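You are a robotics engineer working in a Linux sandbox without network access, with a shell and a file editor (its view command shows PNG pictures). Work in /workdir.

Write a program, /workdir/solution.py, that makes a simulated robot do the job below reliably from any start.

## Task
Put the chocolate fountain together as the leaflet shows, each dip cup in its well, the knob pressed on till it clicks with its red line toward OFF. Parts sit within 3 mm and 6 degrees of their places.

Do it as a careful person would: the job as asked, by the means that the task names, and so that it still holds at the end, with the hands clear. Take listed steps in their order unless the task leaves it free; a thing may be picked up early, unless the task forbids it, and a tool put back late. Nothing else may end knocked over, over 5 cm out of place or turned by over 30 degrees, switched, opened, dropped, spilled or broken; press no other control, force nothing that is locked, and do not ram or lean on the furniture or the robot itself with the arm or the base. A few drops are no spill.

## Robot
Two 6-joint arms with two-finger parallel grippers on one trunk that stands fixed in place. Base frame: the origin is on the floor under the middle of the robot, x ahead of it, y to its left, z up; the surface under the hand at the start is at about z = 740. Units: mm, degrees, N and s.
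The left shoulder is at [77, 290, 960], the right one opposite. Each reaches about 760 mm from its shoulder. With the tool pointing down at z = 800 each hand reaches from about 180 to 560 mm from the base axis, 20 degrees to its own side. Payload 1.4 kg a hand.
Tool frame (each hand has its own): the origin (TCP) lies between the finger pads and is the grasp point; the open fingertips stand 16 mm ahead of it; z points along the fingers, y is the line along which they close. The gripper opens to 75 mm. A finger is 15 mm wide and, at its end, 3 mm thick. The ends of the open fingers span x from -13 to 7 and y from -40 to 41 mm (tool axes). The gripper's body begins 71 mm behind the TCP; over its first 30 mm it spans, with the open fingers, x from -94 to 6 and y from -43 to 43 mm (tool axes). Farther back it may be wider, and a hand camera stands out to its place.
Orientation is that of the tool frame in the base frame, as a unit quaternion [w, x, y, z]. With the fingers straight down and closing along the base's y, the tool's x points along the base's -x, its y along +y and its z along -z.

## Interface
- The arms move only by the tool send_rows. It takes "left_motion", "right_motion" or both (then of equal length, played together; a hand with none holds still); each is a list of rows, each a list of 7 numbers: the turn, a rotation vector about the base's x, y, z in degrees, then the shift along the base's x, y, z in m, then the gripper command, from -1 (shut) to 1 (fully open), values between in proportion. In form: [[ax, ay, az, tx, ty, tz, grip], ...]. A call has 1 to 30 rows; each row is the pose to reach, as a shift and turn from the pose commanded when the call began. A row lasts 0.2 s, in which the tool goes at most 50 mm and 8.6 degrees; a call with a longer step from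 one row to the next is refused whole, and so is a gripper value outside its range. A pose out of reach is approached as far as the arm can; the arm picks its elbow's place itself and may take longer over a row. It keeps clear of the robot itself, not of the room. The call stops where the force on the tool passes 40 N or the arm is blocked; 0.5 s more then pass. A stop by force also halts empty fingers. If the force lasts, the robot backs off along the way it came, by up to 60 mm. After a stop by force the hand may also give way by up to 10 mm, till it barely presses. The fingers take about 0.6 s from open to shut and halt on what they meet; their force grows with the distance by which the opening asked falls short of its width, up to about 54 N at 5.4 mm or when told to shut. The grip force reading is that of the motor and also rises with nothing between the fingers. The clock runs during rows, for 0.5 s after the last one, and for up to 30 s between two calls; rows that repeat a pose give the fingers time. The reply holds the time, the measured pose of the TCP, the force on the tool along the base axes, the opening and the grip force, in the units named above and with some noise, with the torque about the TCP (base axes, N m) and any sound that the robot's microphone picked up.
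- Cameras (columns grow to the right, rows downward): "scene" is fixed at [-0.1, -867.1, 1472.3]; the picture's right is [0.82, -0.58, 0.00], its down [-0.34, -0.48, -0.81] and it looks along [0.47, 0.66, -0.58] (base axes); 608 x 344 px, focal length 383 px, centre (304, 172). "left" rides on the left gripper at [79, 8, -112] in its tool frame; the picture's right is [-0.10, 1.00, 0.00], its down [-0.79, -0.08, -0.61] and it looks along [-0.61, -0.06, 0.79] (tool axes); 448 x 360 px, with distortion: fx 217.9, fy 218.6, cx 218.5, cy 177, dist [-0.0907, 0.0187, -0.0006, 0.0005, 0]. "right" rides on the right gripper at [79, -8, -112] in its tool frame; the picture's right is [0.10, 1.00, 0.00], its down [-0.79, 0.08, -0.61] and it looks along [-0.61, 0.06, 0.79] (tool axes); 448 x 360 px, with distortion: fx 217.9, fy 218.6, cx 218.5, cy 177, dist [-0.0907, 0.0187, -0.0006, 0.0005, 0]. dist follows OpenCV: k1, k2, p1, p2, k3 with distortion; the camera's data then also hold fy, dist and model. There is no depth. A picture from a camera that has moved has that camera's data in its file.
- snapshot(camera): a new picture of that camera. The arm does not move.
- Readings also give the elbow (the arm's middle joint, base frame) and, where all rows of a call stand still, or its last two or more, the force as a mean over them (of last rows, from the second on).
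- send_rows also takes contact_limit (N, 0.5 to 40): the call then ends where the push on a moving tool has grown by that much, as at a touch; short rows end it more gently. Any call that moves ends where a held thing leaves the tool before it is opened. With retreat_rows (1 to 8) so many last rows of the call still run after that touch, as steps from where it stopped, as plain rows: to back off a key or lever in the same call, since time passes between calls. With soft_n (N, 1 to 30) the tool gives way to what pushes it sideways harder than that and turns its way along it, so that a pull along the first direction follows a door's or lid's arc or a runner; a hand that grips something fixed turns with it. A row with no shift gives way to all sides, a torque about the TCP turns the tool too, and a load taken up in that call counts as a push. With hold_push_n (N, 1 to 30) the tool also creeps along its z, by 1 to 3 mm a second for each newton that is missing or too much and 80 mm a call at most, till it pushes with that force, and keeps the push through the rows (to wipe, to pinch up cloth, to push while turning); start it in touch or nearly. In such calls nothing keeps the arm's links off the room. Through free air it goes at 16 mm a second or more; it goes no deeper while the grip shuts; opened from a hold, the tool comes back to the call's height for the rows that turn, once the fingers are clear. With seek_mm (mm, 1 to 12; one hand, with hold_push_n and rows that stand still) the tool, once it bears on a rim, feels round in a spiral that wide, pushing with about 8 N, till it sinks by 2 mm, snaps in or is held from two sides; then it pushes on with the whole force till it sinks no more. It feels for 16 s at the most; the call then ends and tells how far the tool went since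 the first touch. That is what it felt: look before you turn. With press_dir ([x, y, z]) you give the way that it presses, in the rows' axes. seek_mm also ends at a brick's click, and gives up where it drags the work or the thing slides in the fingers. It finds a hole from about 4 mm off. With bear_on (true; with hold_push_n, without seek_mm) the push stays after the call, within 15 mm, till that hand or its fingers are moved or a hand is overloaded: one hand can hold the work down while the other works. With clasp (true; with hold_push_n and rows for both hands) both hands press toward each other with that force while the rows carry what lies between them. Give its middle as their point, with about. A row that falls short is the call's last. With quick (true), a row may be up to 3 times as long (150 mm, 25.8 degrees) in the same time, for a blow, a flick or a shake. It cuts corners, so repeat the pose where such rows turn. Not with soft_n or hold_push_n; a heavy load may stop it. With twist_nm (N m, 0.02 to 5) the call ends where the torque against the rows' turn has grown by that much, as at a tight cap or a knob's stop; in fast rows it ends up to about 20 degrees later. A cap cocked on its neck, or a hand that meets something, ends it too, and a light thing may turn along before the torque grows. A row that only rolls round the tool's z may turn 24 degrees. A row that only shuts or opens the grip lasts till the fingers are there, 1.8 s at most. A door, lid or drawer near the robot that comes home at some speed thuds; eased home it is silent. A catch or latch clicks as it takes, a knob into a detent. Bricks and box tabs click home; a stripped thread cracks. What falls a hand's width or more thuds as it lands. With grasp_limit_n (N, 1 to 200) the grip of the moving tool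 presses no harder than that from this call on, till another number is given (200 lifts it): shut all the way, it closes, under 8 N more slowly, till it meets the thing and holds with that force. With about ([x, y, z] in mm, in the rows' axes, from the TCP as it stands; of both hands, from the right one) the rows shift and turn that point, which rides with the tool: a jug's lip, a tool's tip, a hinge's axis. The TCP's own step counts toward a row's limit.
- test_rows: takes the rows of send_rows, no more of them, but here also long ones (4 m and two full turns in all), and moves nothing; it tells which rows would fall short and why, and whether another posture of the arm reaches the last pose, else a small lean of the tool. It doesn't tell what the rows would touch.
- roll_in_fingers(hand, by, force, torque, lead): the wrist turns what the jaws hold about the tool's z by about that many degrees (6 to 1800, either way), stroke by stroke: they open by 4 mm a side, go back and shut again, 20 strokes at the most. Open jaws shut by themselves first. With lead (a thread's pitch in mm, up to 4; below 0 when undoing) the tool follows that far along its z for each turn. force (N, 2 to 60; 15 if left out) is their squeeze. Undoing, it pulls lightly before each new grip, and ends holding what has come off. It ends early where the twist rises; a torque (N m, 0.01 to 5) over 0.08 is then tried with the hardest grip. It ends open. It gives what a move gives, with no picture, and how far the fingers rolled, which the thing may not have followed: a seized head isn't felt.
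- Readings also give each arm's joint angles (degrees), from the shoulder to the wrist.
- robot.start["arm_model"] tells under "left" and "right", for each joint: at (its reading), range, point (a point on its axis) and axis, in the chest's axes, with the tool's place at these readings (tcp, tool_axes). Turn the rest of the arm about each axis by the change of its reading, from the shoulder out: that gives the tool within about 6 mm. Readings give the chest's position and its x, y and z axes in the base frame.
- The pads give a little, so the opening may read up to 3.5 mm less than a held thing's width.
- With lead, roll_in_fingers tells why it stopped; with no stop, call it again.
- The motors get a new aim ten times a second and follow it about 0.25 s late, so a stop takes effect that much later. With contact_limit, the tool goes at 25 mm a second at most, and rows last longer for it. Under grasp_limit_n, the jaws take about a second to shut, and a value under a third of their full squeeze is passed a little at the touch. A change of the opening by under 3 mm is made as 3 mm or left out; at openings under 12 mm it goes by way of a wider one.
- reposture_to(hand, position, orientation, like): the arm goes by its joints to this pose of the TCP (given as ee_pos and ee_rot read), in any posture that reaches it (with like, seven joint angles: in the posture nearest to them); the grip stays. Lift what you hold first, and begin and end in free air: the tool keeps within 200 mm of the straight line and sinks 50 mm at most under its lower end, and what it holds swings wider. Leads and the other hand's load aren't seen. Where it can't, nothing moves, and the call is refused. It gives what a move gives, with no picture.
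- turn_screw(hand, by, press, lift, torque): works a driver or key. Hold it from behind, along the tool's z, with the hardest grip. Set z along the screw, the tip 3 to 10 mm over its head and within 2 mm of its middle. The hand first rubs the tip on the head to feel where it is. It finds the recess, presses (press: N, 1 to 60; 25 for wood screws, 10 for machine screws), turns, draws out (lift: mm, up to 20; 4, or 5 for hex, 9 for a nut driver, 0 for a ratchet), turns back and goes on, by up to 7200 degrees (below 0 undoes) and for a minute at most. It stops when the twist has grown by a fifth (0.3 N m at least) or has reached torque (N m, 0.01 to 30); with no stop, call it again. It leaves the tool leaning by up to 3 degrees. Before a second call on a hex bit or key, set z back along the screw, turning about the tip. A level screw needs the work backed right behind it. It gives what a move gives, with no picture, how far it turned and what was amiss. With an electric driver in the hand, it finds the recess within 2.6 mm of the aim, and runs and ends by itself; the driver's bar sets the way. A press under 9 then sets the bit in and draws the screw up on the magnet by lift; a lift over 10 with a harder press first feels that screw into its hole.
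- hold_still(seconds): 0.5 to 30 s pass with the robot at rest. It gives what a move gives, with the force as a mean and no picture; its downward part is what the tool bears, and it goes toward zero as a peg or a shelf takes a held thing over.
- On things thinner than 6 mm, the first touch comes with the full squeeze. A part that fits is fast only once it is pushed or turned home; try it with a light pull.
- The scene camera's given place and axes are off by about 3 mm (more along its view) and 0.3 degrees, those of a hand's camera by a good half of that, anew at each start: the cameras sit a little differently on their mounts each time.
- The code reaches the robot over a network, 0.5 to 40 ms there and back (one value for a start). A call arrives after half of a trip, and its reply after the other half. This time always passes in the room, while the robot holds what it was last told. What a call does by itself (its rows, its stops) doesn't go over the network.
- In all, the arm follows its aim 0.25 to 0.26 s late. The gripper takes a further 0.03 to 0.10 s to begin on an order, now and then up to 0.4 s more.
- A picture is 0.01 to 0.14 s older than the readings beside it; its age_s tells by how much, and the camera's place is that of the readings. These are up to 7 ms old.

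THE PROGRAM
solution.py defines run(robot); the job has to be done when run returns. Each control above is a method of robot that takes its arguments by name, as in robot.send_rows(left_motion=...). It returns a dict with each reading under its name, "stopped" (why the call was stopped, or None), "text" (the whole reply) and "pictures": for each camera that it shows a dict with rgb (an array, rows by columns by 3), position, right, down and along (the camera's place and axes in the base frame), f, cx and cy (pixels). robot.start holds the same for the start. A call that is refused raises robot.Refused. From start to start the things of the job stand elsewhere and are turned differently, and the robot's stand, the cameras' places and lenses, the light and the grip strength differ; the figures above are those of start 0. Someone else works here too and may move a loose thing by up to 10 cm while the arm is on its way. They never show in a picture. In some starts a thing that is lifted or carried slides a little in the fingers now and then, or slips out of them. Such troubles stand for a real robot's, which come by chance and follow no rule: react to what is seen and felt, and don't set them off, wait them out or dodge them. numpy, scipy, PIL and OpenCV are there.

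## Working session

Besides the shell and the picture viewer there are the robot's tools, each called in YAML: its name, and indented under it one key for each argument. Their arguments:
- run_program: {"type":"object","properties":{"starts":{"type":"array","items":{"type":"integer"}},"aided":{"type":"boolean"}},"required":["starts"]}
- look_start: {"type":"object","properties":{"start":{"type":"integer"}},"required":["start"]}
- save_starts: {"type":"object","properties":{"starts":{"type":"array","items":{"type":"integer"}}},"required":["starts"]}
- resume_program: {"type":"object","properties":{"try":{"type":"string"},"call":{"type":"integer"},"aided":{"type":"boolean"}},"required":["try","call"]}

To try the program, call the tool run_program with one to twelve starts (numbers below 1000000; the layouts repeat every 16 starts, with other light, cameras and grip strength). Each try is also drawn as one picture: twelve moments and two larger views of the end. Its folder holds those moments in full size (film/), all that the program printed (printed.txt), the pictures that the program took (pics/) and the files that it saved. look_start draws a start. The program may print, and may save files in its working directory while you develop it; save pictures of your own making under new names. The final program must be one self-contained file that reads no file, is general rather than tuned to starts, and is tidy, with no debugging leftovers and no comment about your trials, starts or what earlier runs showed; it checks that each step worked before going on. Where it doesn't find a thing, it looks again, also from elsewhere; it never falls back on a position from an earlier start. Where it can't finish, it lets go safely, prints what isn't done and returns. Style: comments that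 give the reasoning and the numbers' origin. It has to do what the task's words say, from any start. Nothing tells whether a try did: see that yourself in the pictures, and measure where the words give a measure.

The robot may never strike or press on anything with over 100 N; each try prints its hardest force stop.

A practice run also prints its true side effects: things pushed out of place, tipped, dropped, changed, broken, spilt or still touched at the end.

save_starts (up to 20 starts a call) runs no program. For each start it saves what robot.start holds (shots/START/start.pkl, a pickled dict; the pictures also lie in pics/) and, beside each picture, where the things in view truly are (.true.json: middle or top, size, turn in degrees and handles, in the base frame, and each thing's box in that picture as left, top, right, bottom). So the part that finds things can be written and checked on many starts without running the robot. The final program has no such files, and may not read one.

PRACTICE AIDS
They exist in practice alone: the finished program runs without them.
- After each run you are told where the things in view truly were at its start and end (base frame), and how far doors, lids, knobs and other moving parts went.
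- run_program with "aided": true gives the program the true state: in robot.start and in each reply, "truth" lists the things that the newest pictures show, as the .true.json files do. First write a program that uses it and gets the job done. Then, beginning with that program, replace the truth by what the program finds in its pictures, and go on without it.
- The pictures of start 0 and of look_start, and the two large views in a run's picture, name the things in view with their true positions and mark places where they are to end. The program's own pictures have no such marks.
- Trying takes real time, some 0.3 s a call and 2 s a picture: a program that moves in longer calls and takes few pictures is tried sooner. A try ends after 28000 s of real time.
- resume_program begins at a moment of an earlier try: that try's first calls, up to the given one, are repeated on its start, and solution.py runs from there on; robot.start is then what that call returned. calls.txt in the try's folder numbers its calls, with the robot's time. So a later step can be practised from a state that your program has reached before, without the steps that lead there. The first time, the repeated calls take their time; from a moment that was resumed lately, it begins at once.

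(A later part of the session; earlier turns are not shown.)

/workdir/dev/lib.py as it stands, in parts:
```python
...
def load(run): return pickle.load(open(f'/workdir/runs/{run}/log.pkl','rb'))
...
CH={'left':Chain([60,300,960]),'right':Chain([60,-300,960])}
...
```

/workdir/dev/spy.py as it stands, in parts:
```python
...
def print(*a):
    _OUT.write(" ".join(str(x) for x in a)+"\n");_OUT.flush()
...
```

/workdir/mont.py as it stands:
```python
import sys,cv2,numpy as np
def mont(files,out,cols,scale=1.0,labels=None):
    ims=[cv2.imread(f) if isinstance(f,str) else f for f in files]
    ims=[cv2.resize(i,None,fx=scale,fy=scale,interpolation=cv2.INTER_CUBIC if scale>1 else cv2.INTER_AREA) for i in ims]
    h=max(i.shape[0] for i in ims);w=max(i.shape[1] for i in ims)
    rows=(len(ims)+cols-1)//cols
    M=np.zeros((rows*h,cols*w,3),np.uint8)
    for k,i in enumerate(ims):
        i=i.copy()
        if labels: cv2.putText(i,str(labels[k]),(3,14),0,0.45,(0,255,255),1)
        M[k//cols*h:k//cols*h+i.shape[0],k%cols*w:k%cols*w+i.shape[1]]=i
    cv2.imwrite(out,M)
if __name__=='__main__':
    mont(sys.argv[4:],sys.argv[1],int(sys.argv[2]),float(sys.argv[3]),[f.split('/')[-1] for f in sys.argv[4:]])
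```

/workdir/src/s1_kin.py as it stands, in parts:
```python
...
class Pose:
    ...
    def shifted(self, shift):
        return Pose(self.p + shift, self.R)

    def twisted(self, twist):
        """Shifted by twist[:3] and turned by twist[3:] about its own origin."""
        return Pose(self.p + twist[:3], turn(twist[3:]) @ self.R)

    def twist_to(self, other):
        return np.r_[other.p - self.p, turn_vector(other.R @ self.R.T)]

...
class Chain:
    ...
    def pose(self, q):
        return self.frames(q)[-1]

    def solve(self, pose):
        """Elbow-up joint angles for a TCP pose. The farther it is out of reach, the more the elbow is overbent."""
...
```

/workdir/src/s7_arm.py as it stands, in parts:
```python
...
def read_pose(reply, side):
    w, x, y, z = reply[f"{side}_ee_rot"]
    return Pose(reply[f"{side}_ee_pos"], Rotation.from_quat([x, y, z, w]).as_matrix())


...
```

View /workdir/v/a.png

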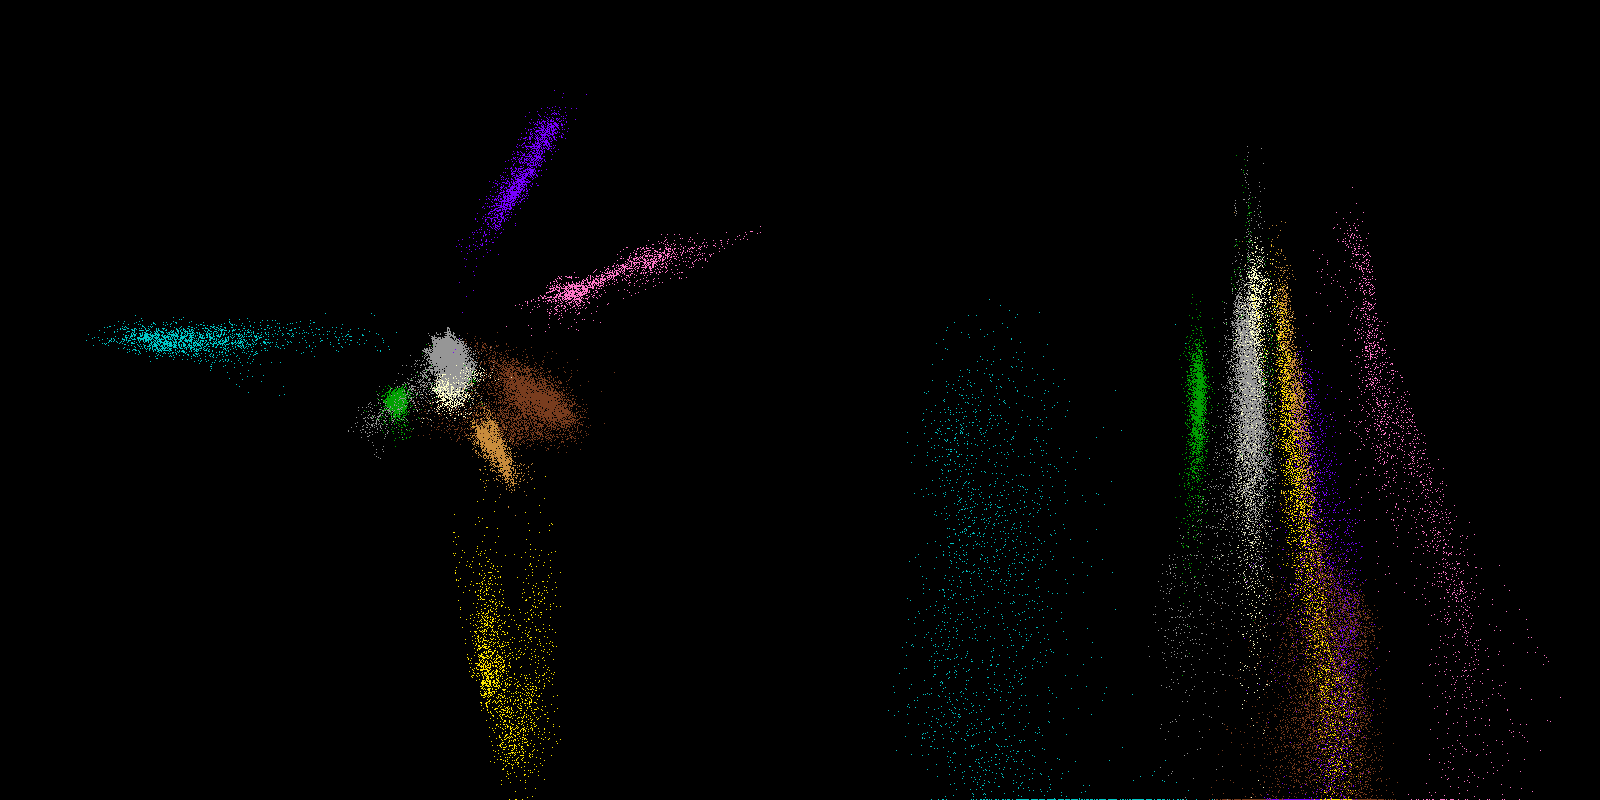

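```bash
cd /workdir; ls runs/011_start0 runs/011_start0/pics | head -50 | tr '\n' ' '; ls runs/011_start0/pics | wc -l; head -30 runs/011_start0/calls.txt
cat > dev/stiff.py <<'E'
from lib import *
L=pickle.load(open('../runs/011_start0/calls.pkl','rb'))
aim={s:read_pose(L[0][2],s) for s in SIDES};D=[]
for n,k,r in L[1:]:
    if n!='send_rows':continue
    for s in SIDES:
        if s+'_motion' in k:
            row=k[s+'_motion'][-1];aim[s]=aim[s].twisted(np.r_[np.array(row[3:6])*1000,row[:3]])
            q=CH[s].solve(read_pose(r,s));qc=CH[s].solve(aim[s]);P=CH[s].pose(q)
            J=np.array([P.twist_to(CH[s].pose(q+.01*e))/.01 for e in np.eye(6)]).T
            J=np.r_[np.degrees(J[:3])/1000,J[3:]]
            D.append(np.r_[qc-q,J.T@np.r_[r[s+'_force'],r[s+'_moment']]])
D=np.array(D)
for i in range(6):
    a=np.polyfit(np.radians(D[:,i]),D[:,6+i],1);print(i,a,np.corrcoef(D[:,i],D[:,6+i])[0,1],D[:,i].std(),np.abs(D[:,i]).max())
E
cd dev; python3 stiff.py
```

```text
runs/011_start0: calls.pkl calls.txt film film.png out.txt pics printed.txt solution.py  runs/011_start0/pics: 000_left.json 000_left.png 000_right.json 000_right.png 000_scene.json 000_scene.png 002_left.json 002_left.png 003_right.json 003_right.png 006_left.json 006_left.png 007_right.json 007_right.png 009_left.json 009_left.png 010_right.json 010_right.png 012_left.json 012_left.png 013_right.json 013_right.png 016_left.json 016_left.png 017_right.json 017_right.png 019_left.json 019_left.png 020_right.json 020_right.png 026_left.json 026_left.png 030_right.json 030_right.png 035_right.json 035_right.png 044_right.json 044_right.png 047_right.json 200
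1 3.0 s send_rows
2 3.0 s snapshot
3 3.0 s snapshot
4 5.6 s send_rows
5 5.7 s snapshot
6 5.7 s snapshot
7 8.3 s send_rows
8 8.3 s snapshot
9 8.3 s snapshot
10 10.3 s send_rows
11 10.4 s snapshot
12 10.4 s snapshot
13 12.6 s send_rows
14 12.6 s snapshot
15 12.6 s snapshot
16 14.9 s send_rows
17 15.0 s snapshot
18 15.0 s snapshot
19 25.4 s send_rows
20 28.9 s send_rows
21 33.1 s send_rows
22 33.1 s snapshot
23 39.8 s send_rows
24 43.6 s send_rows
25 43.6 s snapshot
26 46.2 s send_rows
27 47.3 s send_rows
28 48.5 s send_rows
29 48.5 s snapshot
30 49.8 s send_rows
0 [-36.69   0.03] -0.275889628929411 0.14719989518668802 0.37811760190406574
1 [-34.75  -0.05] -0.3231864729473696 0.5730092168687926 3.0625827227190356
2 [-48.46  -0.12] -0.25933823057207017 0.487380341667189 1.5529462560151117
3 [ 6.91 -0.09] 0.05748672363992588 0.616294696468169 3.224970154723323
4 [1.52 0.01] 0.054876614742503084 0.23200389295677135 0.6379413695380101
5 [-4.77 -0.  ] -0.25211757303303634 0.18237519471787106 0.5222017047401231
```

```bash
cd /workdir; cat > solution.py <<'E'
import numpy as np,pickle
from scipy.spatial.transform import Rotation as Ro
def run(robot):
    L=[(np.zeros(6),robot.start)];cur=np.zeros(6)
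    T=[[0,0,0,0,0,z] for z in (-10,-20,-30,-40)]+[[0,0,0,x,y,-40] for x,y in((-8,0),(-16,0),(-16,-8),(-8,-8),(0,-8),(0,0),(0,6))]+[[a,b,c,-8,-4,-40] for a,b,c in((5,0,0),(-5,0,0),(0,5,0),(0,-5,0),(0,0,4),(0,0,-4))]+[[0,0,0,0,0,z] for z in (-30,-20,-10,0)]
    for t in T:
        t=np.array(t,float);rv=(Ro.from_rotvec(t[:3],degrees=True)*Ro.from_rotvec(cur[:3],degrees=True).inv()).as_rotvec(degrees=True);d=(t[3:]-cur[3:])/1000
        r=robot.send_rows(right_motion=[[*(rv*s),*(d*s),-1] for s in(.3,.6,1,1,1)]);cur=t;r.pop('pictures',None);L.append((t,r))
    L[0][1].pop('pictures',None);pickle.dump(L,open('st.pkl','wb'))
E
python3 - <<'E'
import pickle,cv2,numpy as np,sys,glob
sys.path.insert(0,'/workdir')
from mont import mont
L=pickle.load(open('runs/011_start0/calls.pkl','rb'))
F=dict(zip([i for i,c in enumerate(L) if c[0]=='snapshot'],sorted(glob.glob('runs/011_start0/pics/*.png'))[3:]))
mont([cv2.imread(F[i])[::-1,::-1].copy() for i in (22,25,29,37,45,57)],'v/a.png',3,1.2)
E
```

```text
(no output)
```

resume_program:
  try: "011_start0"
  call: 48

```text
start 0: the program ran to its end; ended at 103 s after 21 calls; force stops 0; side effects: fountain knob is still touched; picture: runs/013_start0/film.png
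truly, at the start (base frame, mm): fountain base middle [504.0, -23.0, 777.0], turned -93.0 degrees; fountain basin middle [407.0, 392.0, 769.0], turned -115.0 degrees; long tower sleeve middle [366.0, 131.0, 762.0], turned 65.0 degrees; large fountain tier middle [643.0, 408.0, 756.0], turned -152.0 degrees; short tower sleeve middle [484.0, 205.0, 755.0], turned 178.0 degrees; medium fountain tier middle [325.0, -284.0, 756.0], turned 108.0 degrees; short tower sleeve middle [338.0, -97.0, 755.0], turned 59.0 degrees; small fountain tier middle [397.0, -471.0, 756.0], turned -35.0 degrees; fountain auger middle [654.0, -320.0, 864.0], turned -113.0 degrees; fountain crown middle [401.0, 239.0, 753.0], turned 143.0 degrees; pink dip cup middle [506.0, -383.0, 763.0], turned -25.0 degrees; teal dip cup middle [621.0, -531.0, 763.0], turned -4.0 degrees; yellow dip cup middle [426.0, -230.0, 763.0], turned 7.0 degrees; purple dip cup middle [545.0, -300.0, 763.0], turned -55.0 degrees; control knob middle [342.0, -19.0, 749.0], turned -53.0 degrees; fountain leaflet middle [729.0, 72.0, 873.0], turned -90.0 degrees
truly, at the end (base frame, mm): fountain base middle [504.0, -22.0, 777.0], turned -93.0 degrees; fountain basin middle [407.0, 392.0, 769.0], turned -115.0 degrees; long tower sleeve middle [366.0, 131.0, 762.0], turned 65.0 degrees; large fountain tier middle [643.0, 408.0, 756.0], turned -152.0 degrees; short tower sleeve middle [484.0, 205.0, 755.0], turned 178.0 degrees; medium fountain tier middle [325.0, -284.0, 756.0], turned 108.0 degrees; short tower sleeve middle [338.0, -97.0, 755.0], turned 59.0 degrees; small fountain tier middle [397.0, -471.0, 756.0], turned -35.0 degrees; fountain auger middle [654.0, -320.0, 864.0], turned -113.0 degrees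; fountain crown middle [401.0, 239.0, 753.0], turned 143.0 degrees; pink dip cup middle [506.0, -383.0, 763.0], turned -25.0 degrees; teal dip cup middle [621.0, -531.0, 763.0], turned -4.0 degrees; yellow dip cup middle [426.0, -230.0, 763.0], turned 7.0 degrees; purple dip cup middle [545.0, -300.0, 763.0], turned -55.0 degrees; control knob middle [438.0, -19.0, 775.0], turned -94.0 degrees; fountain leaflet middle [729.0, 72.0, 873.0], turned -90.0 degrees
```

View /workdir/v/a.png

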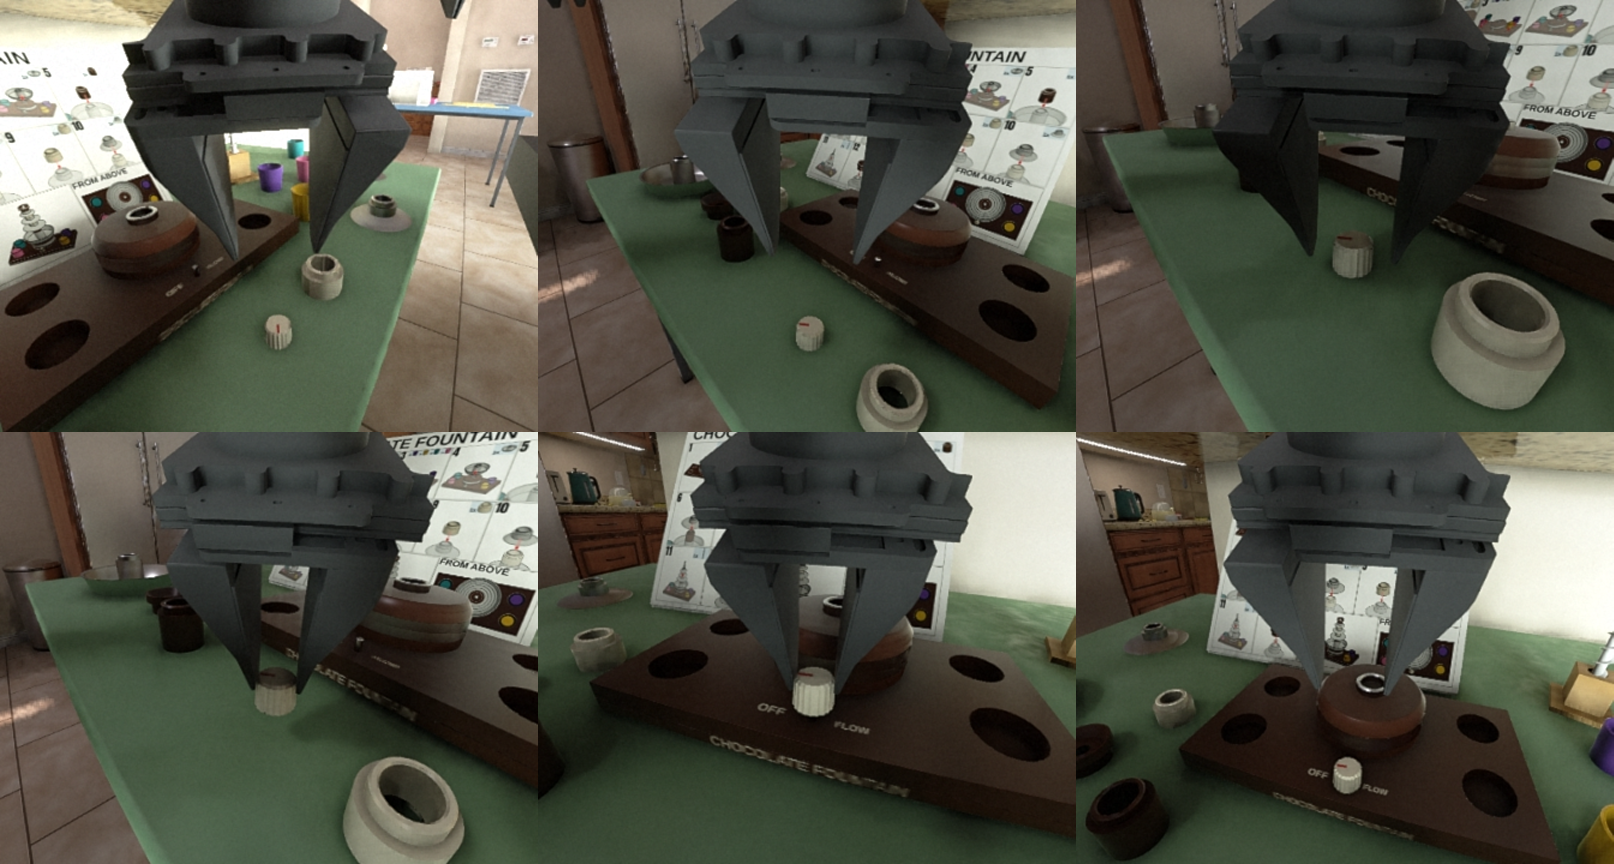

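```bash
cd /workdir; cat > dev/stiff.py <<'E'
from lib import *
L=pickle.load(open('../runs/013_start0/st.pkl','rb'));s='right'
C=pickle.load(open('../runs/011_start0/calls.pkl','rb'))
A=read_pose(L[0][1],s).shifted([0,0,-1]);D=[]
for t,r in L[1:]:
    aim=A.twisted(np.r_[t[3:],t[:3]])
    q=CH[s].solve(read_pose(r,s));qc=CH[s].solve(aim);P=CH[s].pose(q)
    J=np.array([P.twist_to(CH[s].pose(q+.01*e))/.01 for e in np.eye(6)]).T
    J=np.r_[np.degrees(J[:3])/1000,J[3:]]
    D.append(np.r_[qc-q,J.T@np.r_[r[s+'_mean force'],r[s+'_moment']]]);print(t,r[s+'_mean force'],r[s+'_moment'],A.twist_to(P),r.get('heard'))
D=np.array(D)
for i in range(6):
    a=np.polyfit(np.radians(D[:,i]),D[:,6+i],1);print(i,a,np.corrcoef(D[:,i],D[:,6+i])[0,1],D[:,i].std(),np.abs(D[:,i]).max())
E
cd dev; python3 stiff.py; cd ..; python3 - <<'E'
import pickle,cv2,numpy as np,sys,glob
sys.path.insert(0,'/workdir')
from mont import mont
L=pickle.load(open('runs/011_start0/calls.pkl','rb'))
F=dict(zip([i for i,c in enumerate(L) if c[0]=='snapshot'],sorted(glob.glob('runs/011_start0/pics/*.png'))[3:]))
o=[]
for i,(x,y) in zip((22,25,29,37,45,57),((232,275),(226,276),(231,210),(229,215),(229,215),(226,285))):
    o.append(cv2.resize(cv2.imread(F[i])[::-1,::-1][y-25:y+25,x-25:x+25],None,fx=8,fy=8,interpolation=0))
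mont(o,'v/a.png',3,1)
E
```

```text
[  0.   0.   0.   0.   0. -10.] [0.04, 0.49, 7.32] [0.04, 0.0, -0.04] [-0.4   0.8   0.6   0.11 -0.21  0.13] None
[  0.   0.   0.   0.   0. -20.] [-1.57, -0.91, 10.58] [0.1, 0.06, -0.04] [-0.2   0.4   0.1   0.09 -0.21  0.25] None
[  0.   0.   0.   0.   0. -30.] [-4.37, -2.29, 15.27] [0.16, 0.01, -0.05] [-0.1   0.4  -0.3   0.09 -0.24  0.26] None
[  0.   0.   0.   0.   0. -40.] [-7.16, -4.66, 19.54] [0.2, 0.0, -0.03] [-0.5   0.1  -1.4  -0.17 -0.37  0.44] snap
[  0.   0.   0.  -8.   0. -40.] [-2.6, -2.31, 18.47] [0.2, 0.01, 0.02] [-2.1   1.4  -1.9  -0.01 -1.52  0.7 ] None
[  0.   0.   0. -16.   0. -40.] [-2.23, -1.95, 17.34] [0.05, 0.06, 0.04] [-3.1   2.1  -2.1   0.16 -3.16  0.51] None
[  0.   0.   0. -16.  -8. -40.] [-2.5, 0.47, 16.12] [-0.1, -0.03, -0.03] [-1.8  -0.3  -2.6   0.71 -4.06  0.51] None
[  0.   0.   0.  -8.  -8. -40.] [-10.23, -5.39, 16.81] [0.1, -0.23, -0.07] [-1.1  -0.5  -2.5   0.7  -2.89  0.62] None
[  0.   0.   0.   0.  -8. -40.] [-10.71, -4.66, 18.19] [0.13, -0.19, -0.07] [-0.2  -0.7  -2.    0.38 -1.37  1.02] None
[  0.   0.   0.   0.   0. -40.] [-10.11, -7.44, 18.25] [0.27, -0.11, 0.02] [-0.1   0.3  -1.9  -0.29 -0.37  0.99] None
[  0.   0.   0.   0.   6. -40.] [-9.45, -7.69, 18.43] [0.31, -0.11, 0.01] [-1.2   2.   -1.7  -0.75 -0.18  0.91] None
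[  5.   0.   0.  -8.  -4. -40.] [-3.28, -0.14, 17.96] [-0.28, -0.07, 0.01] [-0.8  -0.5  -3.9   3.98 -2.97  1.28] None
[ -5.   0.   0.  -8.  -4. -40.] [-7.38, -5.81, 15.8] [0.52, -0.09, 0.02] [-0.9   1.4  -3.5  -3.73 -2.08  0.19] None
[  0.   5.   0.  -8.  -4. -40.] [-7.81, -4.06, 15.39] [-0.13, -0.17, 0.05] [ 0.1   0.2  -3.9  -0.11  1.88  0.91] None
[  0.  -5.   0.  -8.  -4. -40.] [-3.73, -2.04, 17.38] [0.25, 0.07, 0.04] [-1.    0.   -5.9   0.23 -6.83  0.54] None
[  0.   0.   4.  -8.  -4. -40.] [-8.36, -4.49, 15.71] [0.04, -0.19, -0.07] [-0.5   0.1  -5.6   0.52 -3.14  3.99] None
[  0.   0.  -4.  -8.  -4. -40.] [-6.61, -4.57, 15.25] [-0.05, -0.07, 0.1] [-0.2   0.   -5.3   0.61 -2.54 -2.57] None
[  0.   0.   0.   0.   0. -30.] [-8.28, -5.37, 11.1] [0.17, -0.1, -0.04] [ 0.3   0.3  -4.8   0.04 -1.29 -0.23] None
[  0.   0.   0.   0.   0. -20.] [-5.78, -3.48, 6.89] [-0.06, -0.08, -0.06] [ 0.6   0.3  -4.3  -0.01 -1.29 -0.  ] None
[  0.   0.   0.   0.   0. -10.] [-2.63, -1.86, 2.21] [-0.08, -0.1, 0.0] [ 0.5   0.3  -3.9  -0.04 -1.17  0.11] None
[0. 0. 0. 0. 0. 0.] [-2.86, -2.05, -3.09] [-0.04, -0.18, -0.02] [ 0.5   0.2  -3.8  -0.04 -1.17  0.11] None
0 [-71.28  -0.06] -0.890620085506946 0.26162957798685726 0.922285373153521
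1 [-91.87   0.79] -0.8941722998964188 1.3457243017282472 5.032816211356412
2 [-94.88  -0.38] -0.8419162669388869 0.8055256048087256 1.521792833124266
3 [-3.8   0.58] -0.15857850397679266 1.9584495029408897 5.748913172782508
4 [-2.51 -0.1 ] -0.30242904297200535 0.6303449331152947 2.2631070974533163
5 [-5.4  -0.03] -0.5729891518458342 0.5233165172125167 1.6344250489257632
```

View /workdir/v/a.png

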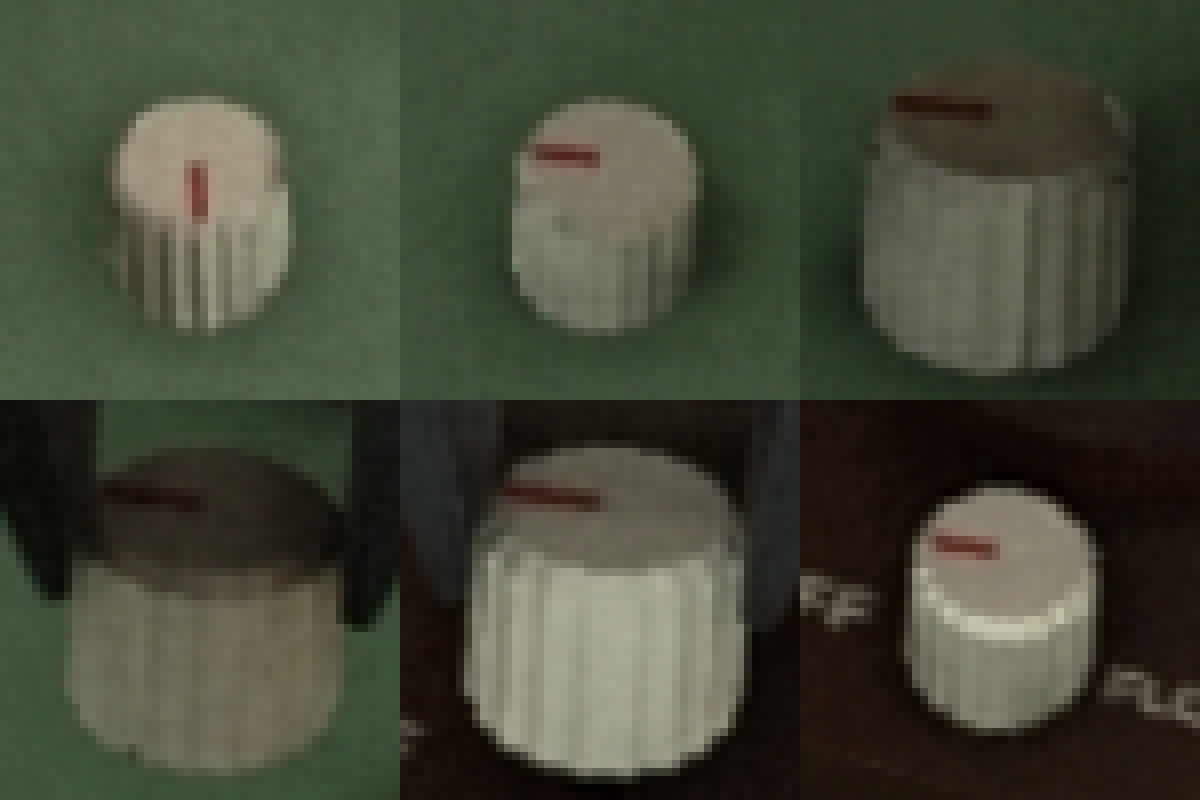

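```bash
cd /workdir; cat >> dev/stiff.py <<'E'
from scipy.optimize import least_squares
def res(k,show=False):
    o=[]
    for t,r in L[1:8]+L[-4:]:
        aim=A.twisted(np.r_[t[3:],t[:3]]);q=CH[s].solve(read_pose(r,s));qc=CH[s].solve(aim);P=CH[s].pose(q)
        J=np.array([P.twist_to(CH[s].pose(q+.01*e))/.01 for e in np.eye(6)]).T;J=np.r_[np.degrees(J[:3])/1000,J[3:]]
        w=-np.linalg.solve(J.T,np.array(k)*np.radians(qc-q));o.append(w[:3]-r[s+'_mean force'])
        if show:print(w,r[s+'_mean force'],r[s+'_moment'])
    return np.ravel(o)
for k4 in (10,20,40):print(k4,res([80,80,80,k4,10,10]).std())
res([80,80,80,10,10,10],1)
E
cd dev; python3 stiff.py | tail -14; cd ..; python3 -c "
import json,glob
for t in json.load(open(glob.glob('shots/0/pics/*scene*.true.json')[0])).get('things',[]) if isinstance(json.load(open(glob.glob('shots/0/pics/*scene*.true.json')[0])),dict) else json.load(open(glob.glob('shots/0/pics/*scene*.true.json')[0])): print({k:v for k,v in t.items() if k not in('box',)})
"; ls runs/005_start0/pics runs/007_start0/pics | grep png | tr '\n' ' '
```

```text
10 2.369461197412723
20 2.941907720138988
40 4.478014855187869
[-2.82 -1.65  4.62  0.21 -0.27  0.02] [0.04, 0.49, 7.32] [0.04, 0.0, -0.04]
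[-3.66 -2.43  9.    0.19 -0.06  0.01] [-1.57, -0.91, 10.58] [0.1, 0.06, -0.04]
[-5.09 -3.42 13.41  0.22  0.01 -0.01] [-4.37, -2.29, 15.27] [0.16, 0.01, -0.05]
[-8.61 -5.8  17.51  0.59 -0.49  0.07] [-7.16, -4.66, 19.54] [0.2, 0.0, -0.03]
[-4.54 -3.45 16.79  0.01  0.3   0.05] [-2.6, -2.31, 18.47] [0.2, 0.01, 0.02]
[-4.68 -4.43 15.73  0.23 -0.06  0.15] [-2.23, -1.95, 17.34] [0.05, 0.06, 0.04]
[-5.56 -2.78 14.93  0.01 -0.34  0.04] [-2.5, 0.47, 16.12] [-0.1, -0.03, -0.03]
[-14.71 -10.46  10.71   2.01  -2.76   0.35] [-8.28, -5.37, 11.1] [0.17, -0.1, -0.04]
[-12.6   -9.12   6.23   1.88  -2.7    0.39] [-5.78, -3.48, 6.89] [-0.06, -0.08, -0.06]
[-10.99  -8.1    1.82   1.84  -2.74   0.43] [-2.63, -1.86, 2.21] [-0.08, -0.1, 0.0]
[-11.39  -8.74  -2.81   2.19  -3.31   0.55] [-2.86, -2.05, -3.09] [-0.04, -0.18, -0.02]
{'name': 'fountain base', 'centre': [504.0, -23.0, 777.0], 'size': [320.0, 170.0, 74.0], 'yaw': -93.0, 'tilt': 0, 'foot_top_z': [740.0, 814.0]}
{'name': 'fountain basin', 'centre': [407.0, 392.0, 769.0], 'size': [151.0, 151.0, 58.0], 'yaw': -115.0, 'tilt': 0, 'foot_top_z': [740.0, 798.0]}
{'name': 'long tower sleeve', 'centre': [366.0, 131.0, 762.0], 'size': [42.0, 42.0, 44.0], 'yaw': 65.0, 'tilt': 0, 'foot_top_z': [740.0, 784.0]}
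{'name': 'large fountain tier', 'centre': [643.0, 408.0, 756.0], 'size': [112.0, 112.0, 32.0], 'yaw': -152.0, 'tilt': 0, 'foot_top_z': [740.0, 772.0]}
{'name': 'short tower sleeve', 'centre': [484.0, 205.0, 755.0], 'size': [42.0, 42.0, 30.0], 'yaw': 178.0, 'tilt': 0, 'foot_top_z': [740.0, 770.0]}
{'name': 'medium fountain tier', 'centre': [325.0, -284.0, 756.0], 'size': [92.0, 92.0, 32.0], 'yaw': 108.0, 'tilt': 0, 'foot_top_z': [740.0, 772.0]}
{'name': 'short tower sleeve', 'centre': [338.0, -97.0, 755.0], 'size': [42.0, 42.0, 30.0], 'yaw': 59.0, 'tilt': 0, 'foot_top_z': [740.0, 770.0]}
{'name': 'small fountain tier', 'centre': [397.0, -471.0, 756.0], 'size': [72.0, 72.0, 32.0], 'yaw': -35.0, 'tilt': 0, 'foot_top_z': [740.0, 772.0]}
{'name': 'fountain auger', 'centre': [654.0, -320.0, 864.0], 'size': [22.0, 22.0, 233.0], 'yaw': -113.0, 'tilt': 0, 'foot_top_z': [748.0, 981.0]}
{'name': 'fountain crown', 'centre': [401.0, 239.0, 753.0], 'size': [54.0, 54.0, 26.0], 'yaw': 143.0, 'tilt': 0, 'foot_top_z': [740.0, 766.0]}
{'name': 'pink dip cup', 'centre': [506.0, -383.0, 763.0], 'size': [50.0, 48.0, 46.0], 'yaw': -25.0, 'tilt': 0, 'foot_top_z': [740.0, 786.0]}
{'name': 'teal dip cup', 'centre': [621.0, -531.0, 763.0], 'size': [50.0, 48.0, 46.0], 'yaw': -4.0, 'tilt': 0, 'foot_top_z': [740.0, 786.0]}
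{'name': 'yellow dip cup', 'centre': [426.0, -230.0, 763.0], 'size': [50.0, 48.0, 46.0], 'yaw': 7.0, 'tilt': 0, 'foot_top_z': [740.0, 786.0]}
{'name': 'purple dip cup', 'centre': [545.0, -300.0, 763.0], 'size': [50.0, 48.0, 46.0], 'yaw': -55.0, 'tilt': 0, 'foot_top_z': [740.0, 786.0]}
{'name': 'control knob', 'centre': [342.0, -19.0, 749.0], 'size': [23.0, 23.0, 18.0], 'yaw': -53.0, 'tilt': 0, 'foot_top_z': [740.0, 757.0]}
{'name': 'fountain leaflet', 'centre': [729.0, 72.0, 873.0], 'size': [420.0, 193.0, 265.0], 'yaw': -90.0, 'tilt': 0, 'foot_top_z': [740.0, 1005.0]}
000_left.png 000_right.png 000_scene.png 004_left.png 006_left.png 008_left.png 011_left.png 014_left.png 016_left.png 021_left.png 024_left.png 026_left.png 031_left.png 033_left.png 035_left.png 040_left.png 042_left.png 044_left.png 049_left.png 052_left.png 060_right.png 062_right.png 064_right.png 069_right.png 071_right.png 073_right.png 078_right.png 081_right.png 083_right.png 088_right.png 090_right.png 092_right.png 097_right.png 099_right.png 101_right.png 105_right.png 107_right.png 109_right.png 000_left.png 000_right.png 000_scene.png 003_left.png 006_left.png 008_left.png 010_left.png 012_left.png 016_left.png 018_left.png 021_left.png 
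```

```bash
cd /workdir; python3 - <<'E'
import cv2,glob,sys
sys.path.insert(0,'/workdir')
from mont import mont
F=[f'runs/005_start0/pics/{i}_right.png' for i in ('105','107','109')]+[f'runs/007_start0/pics/{i}_left.png' for i in ('016','018','021')]
mont([cv2.imread(f)[::-1,::-1].copy() for f in F],'v/a.png',3,1.1)
E
```

```text
(no output)
```

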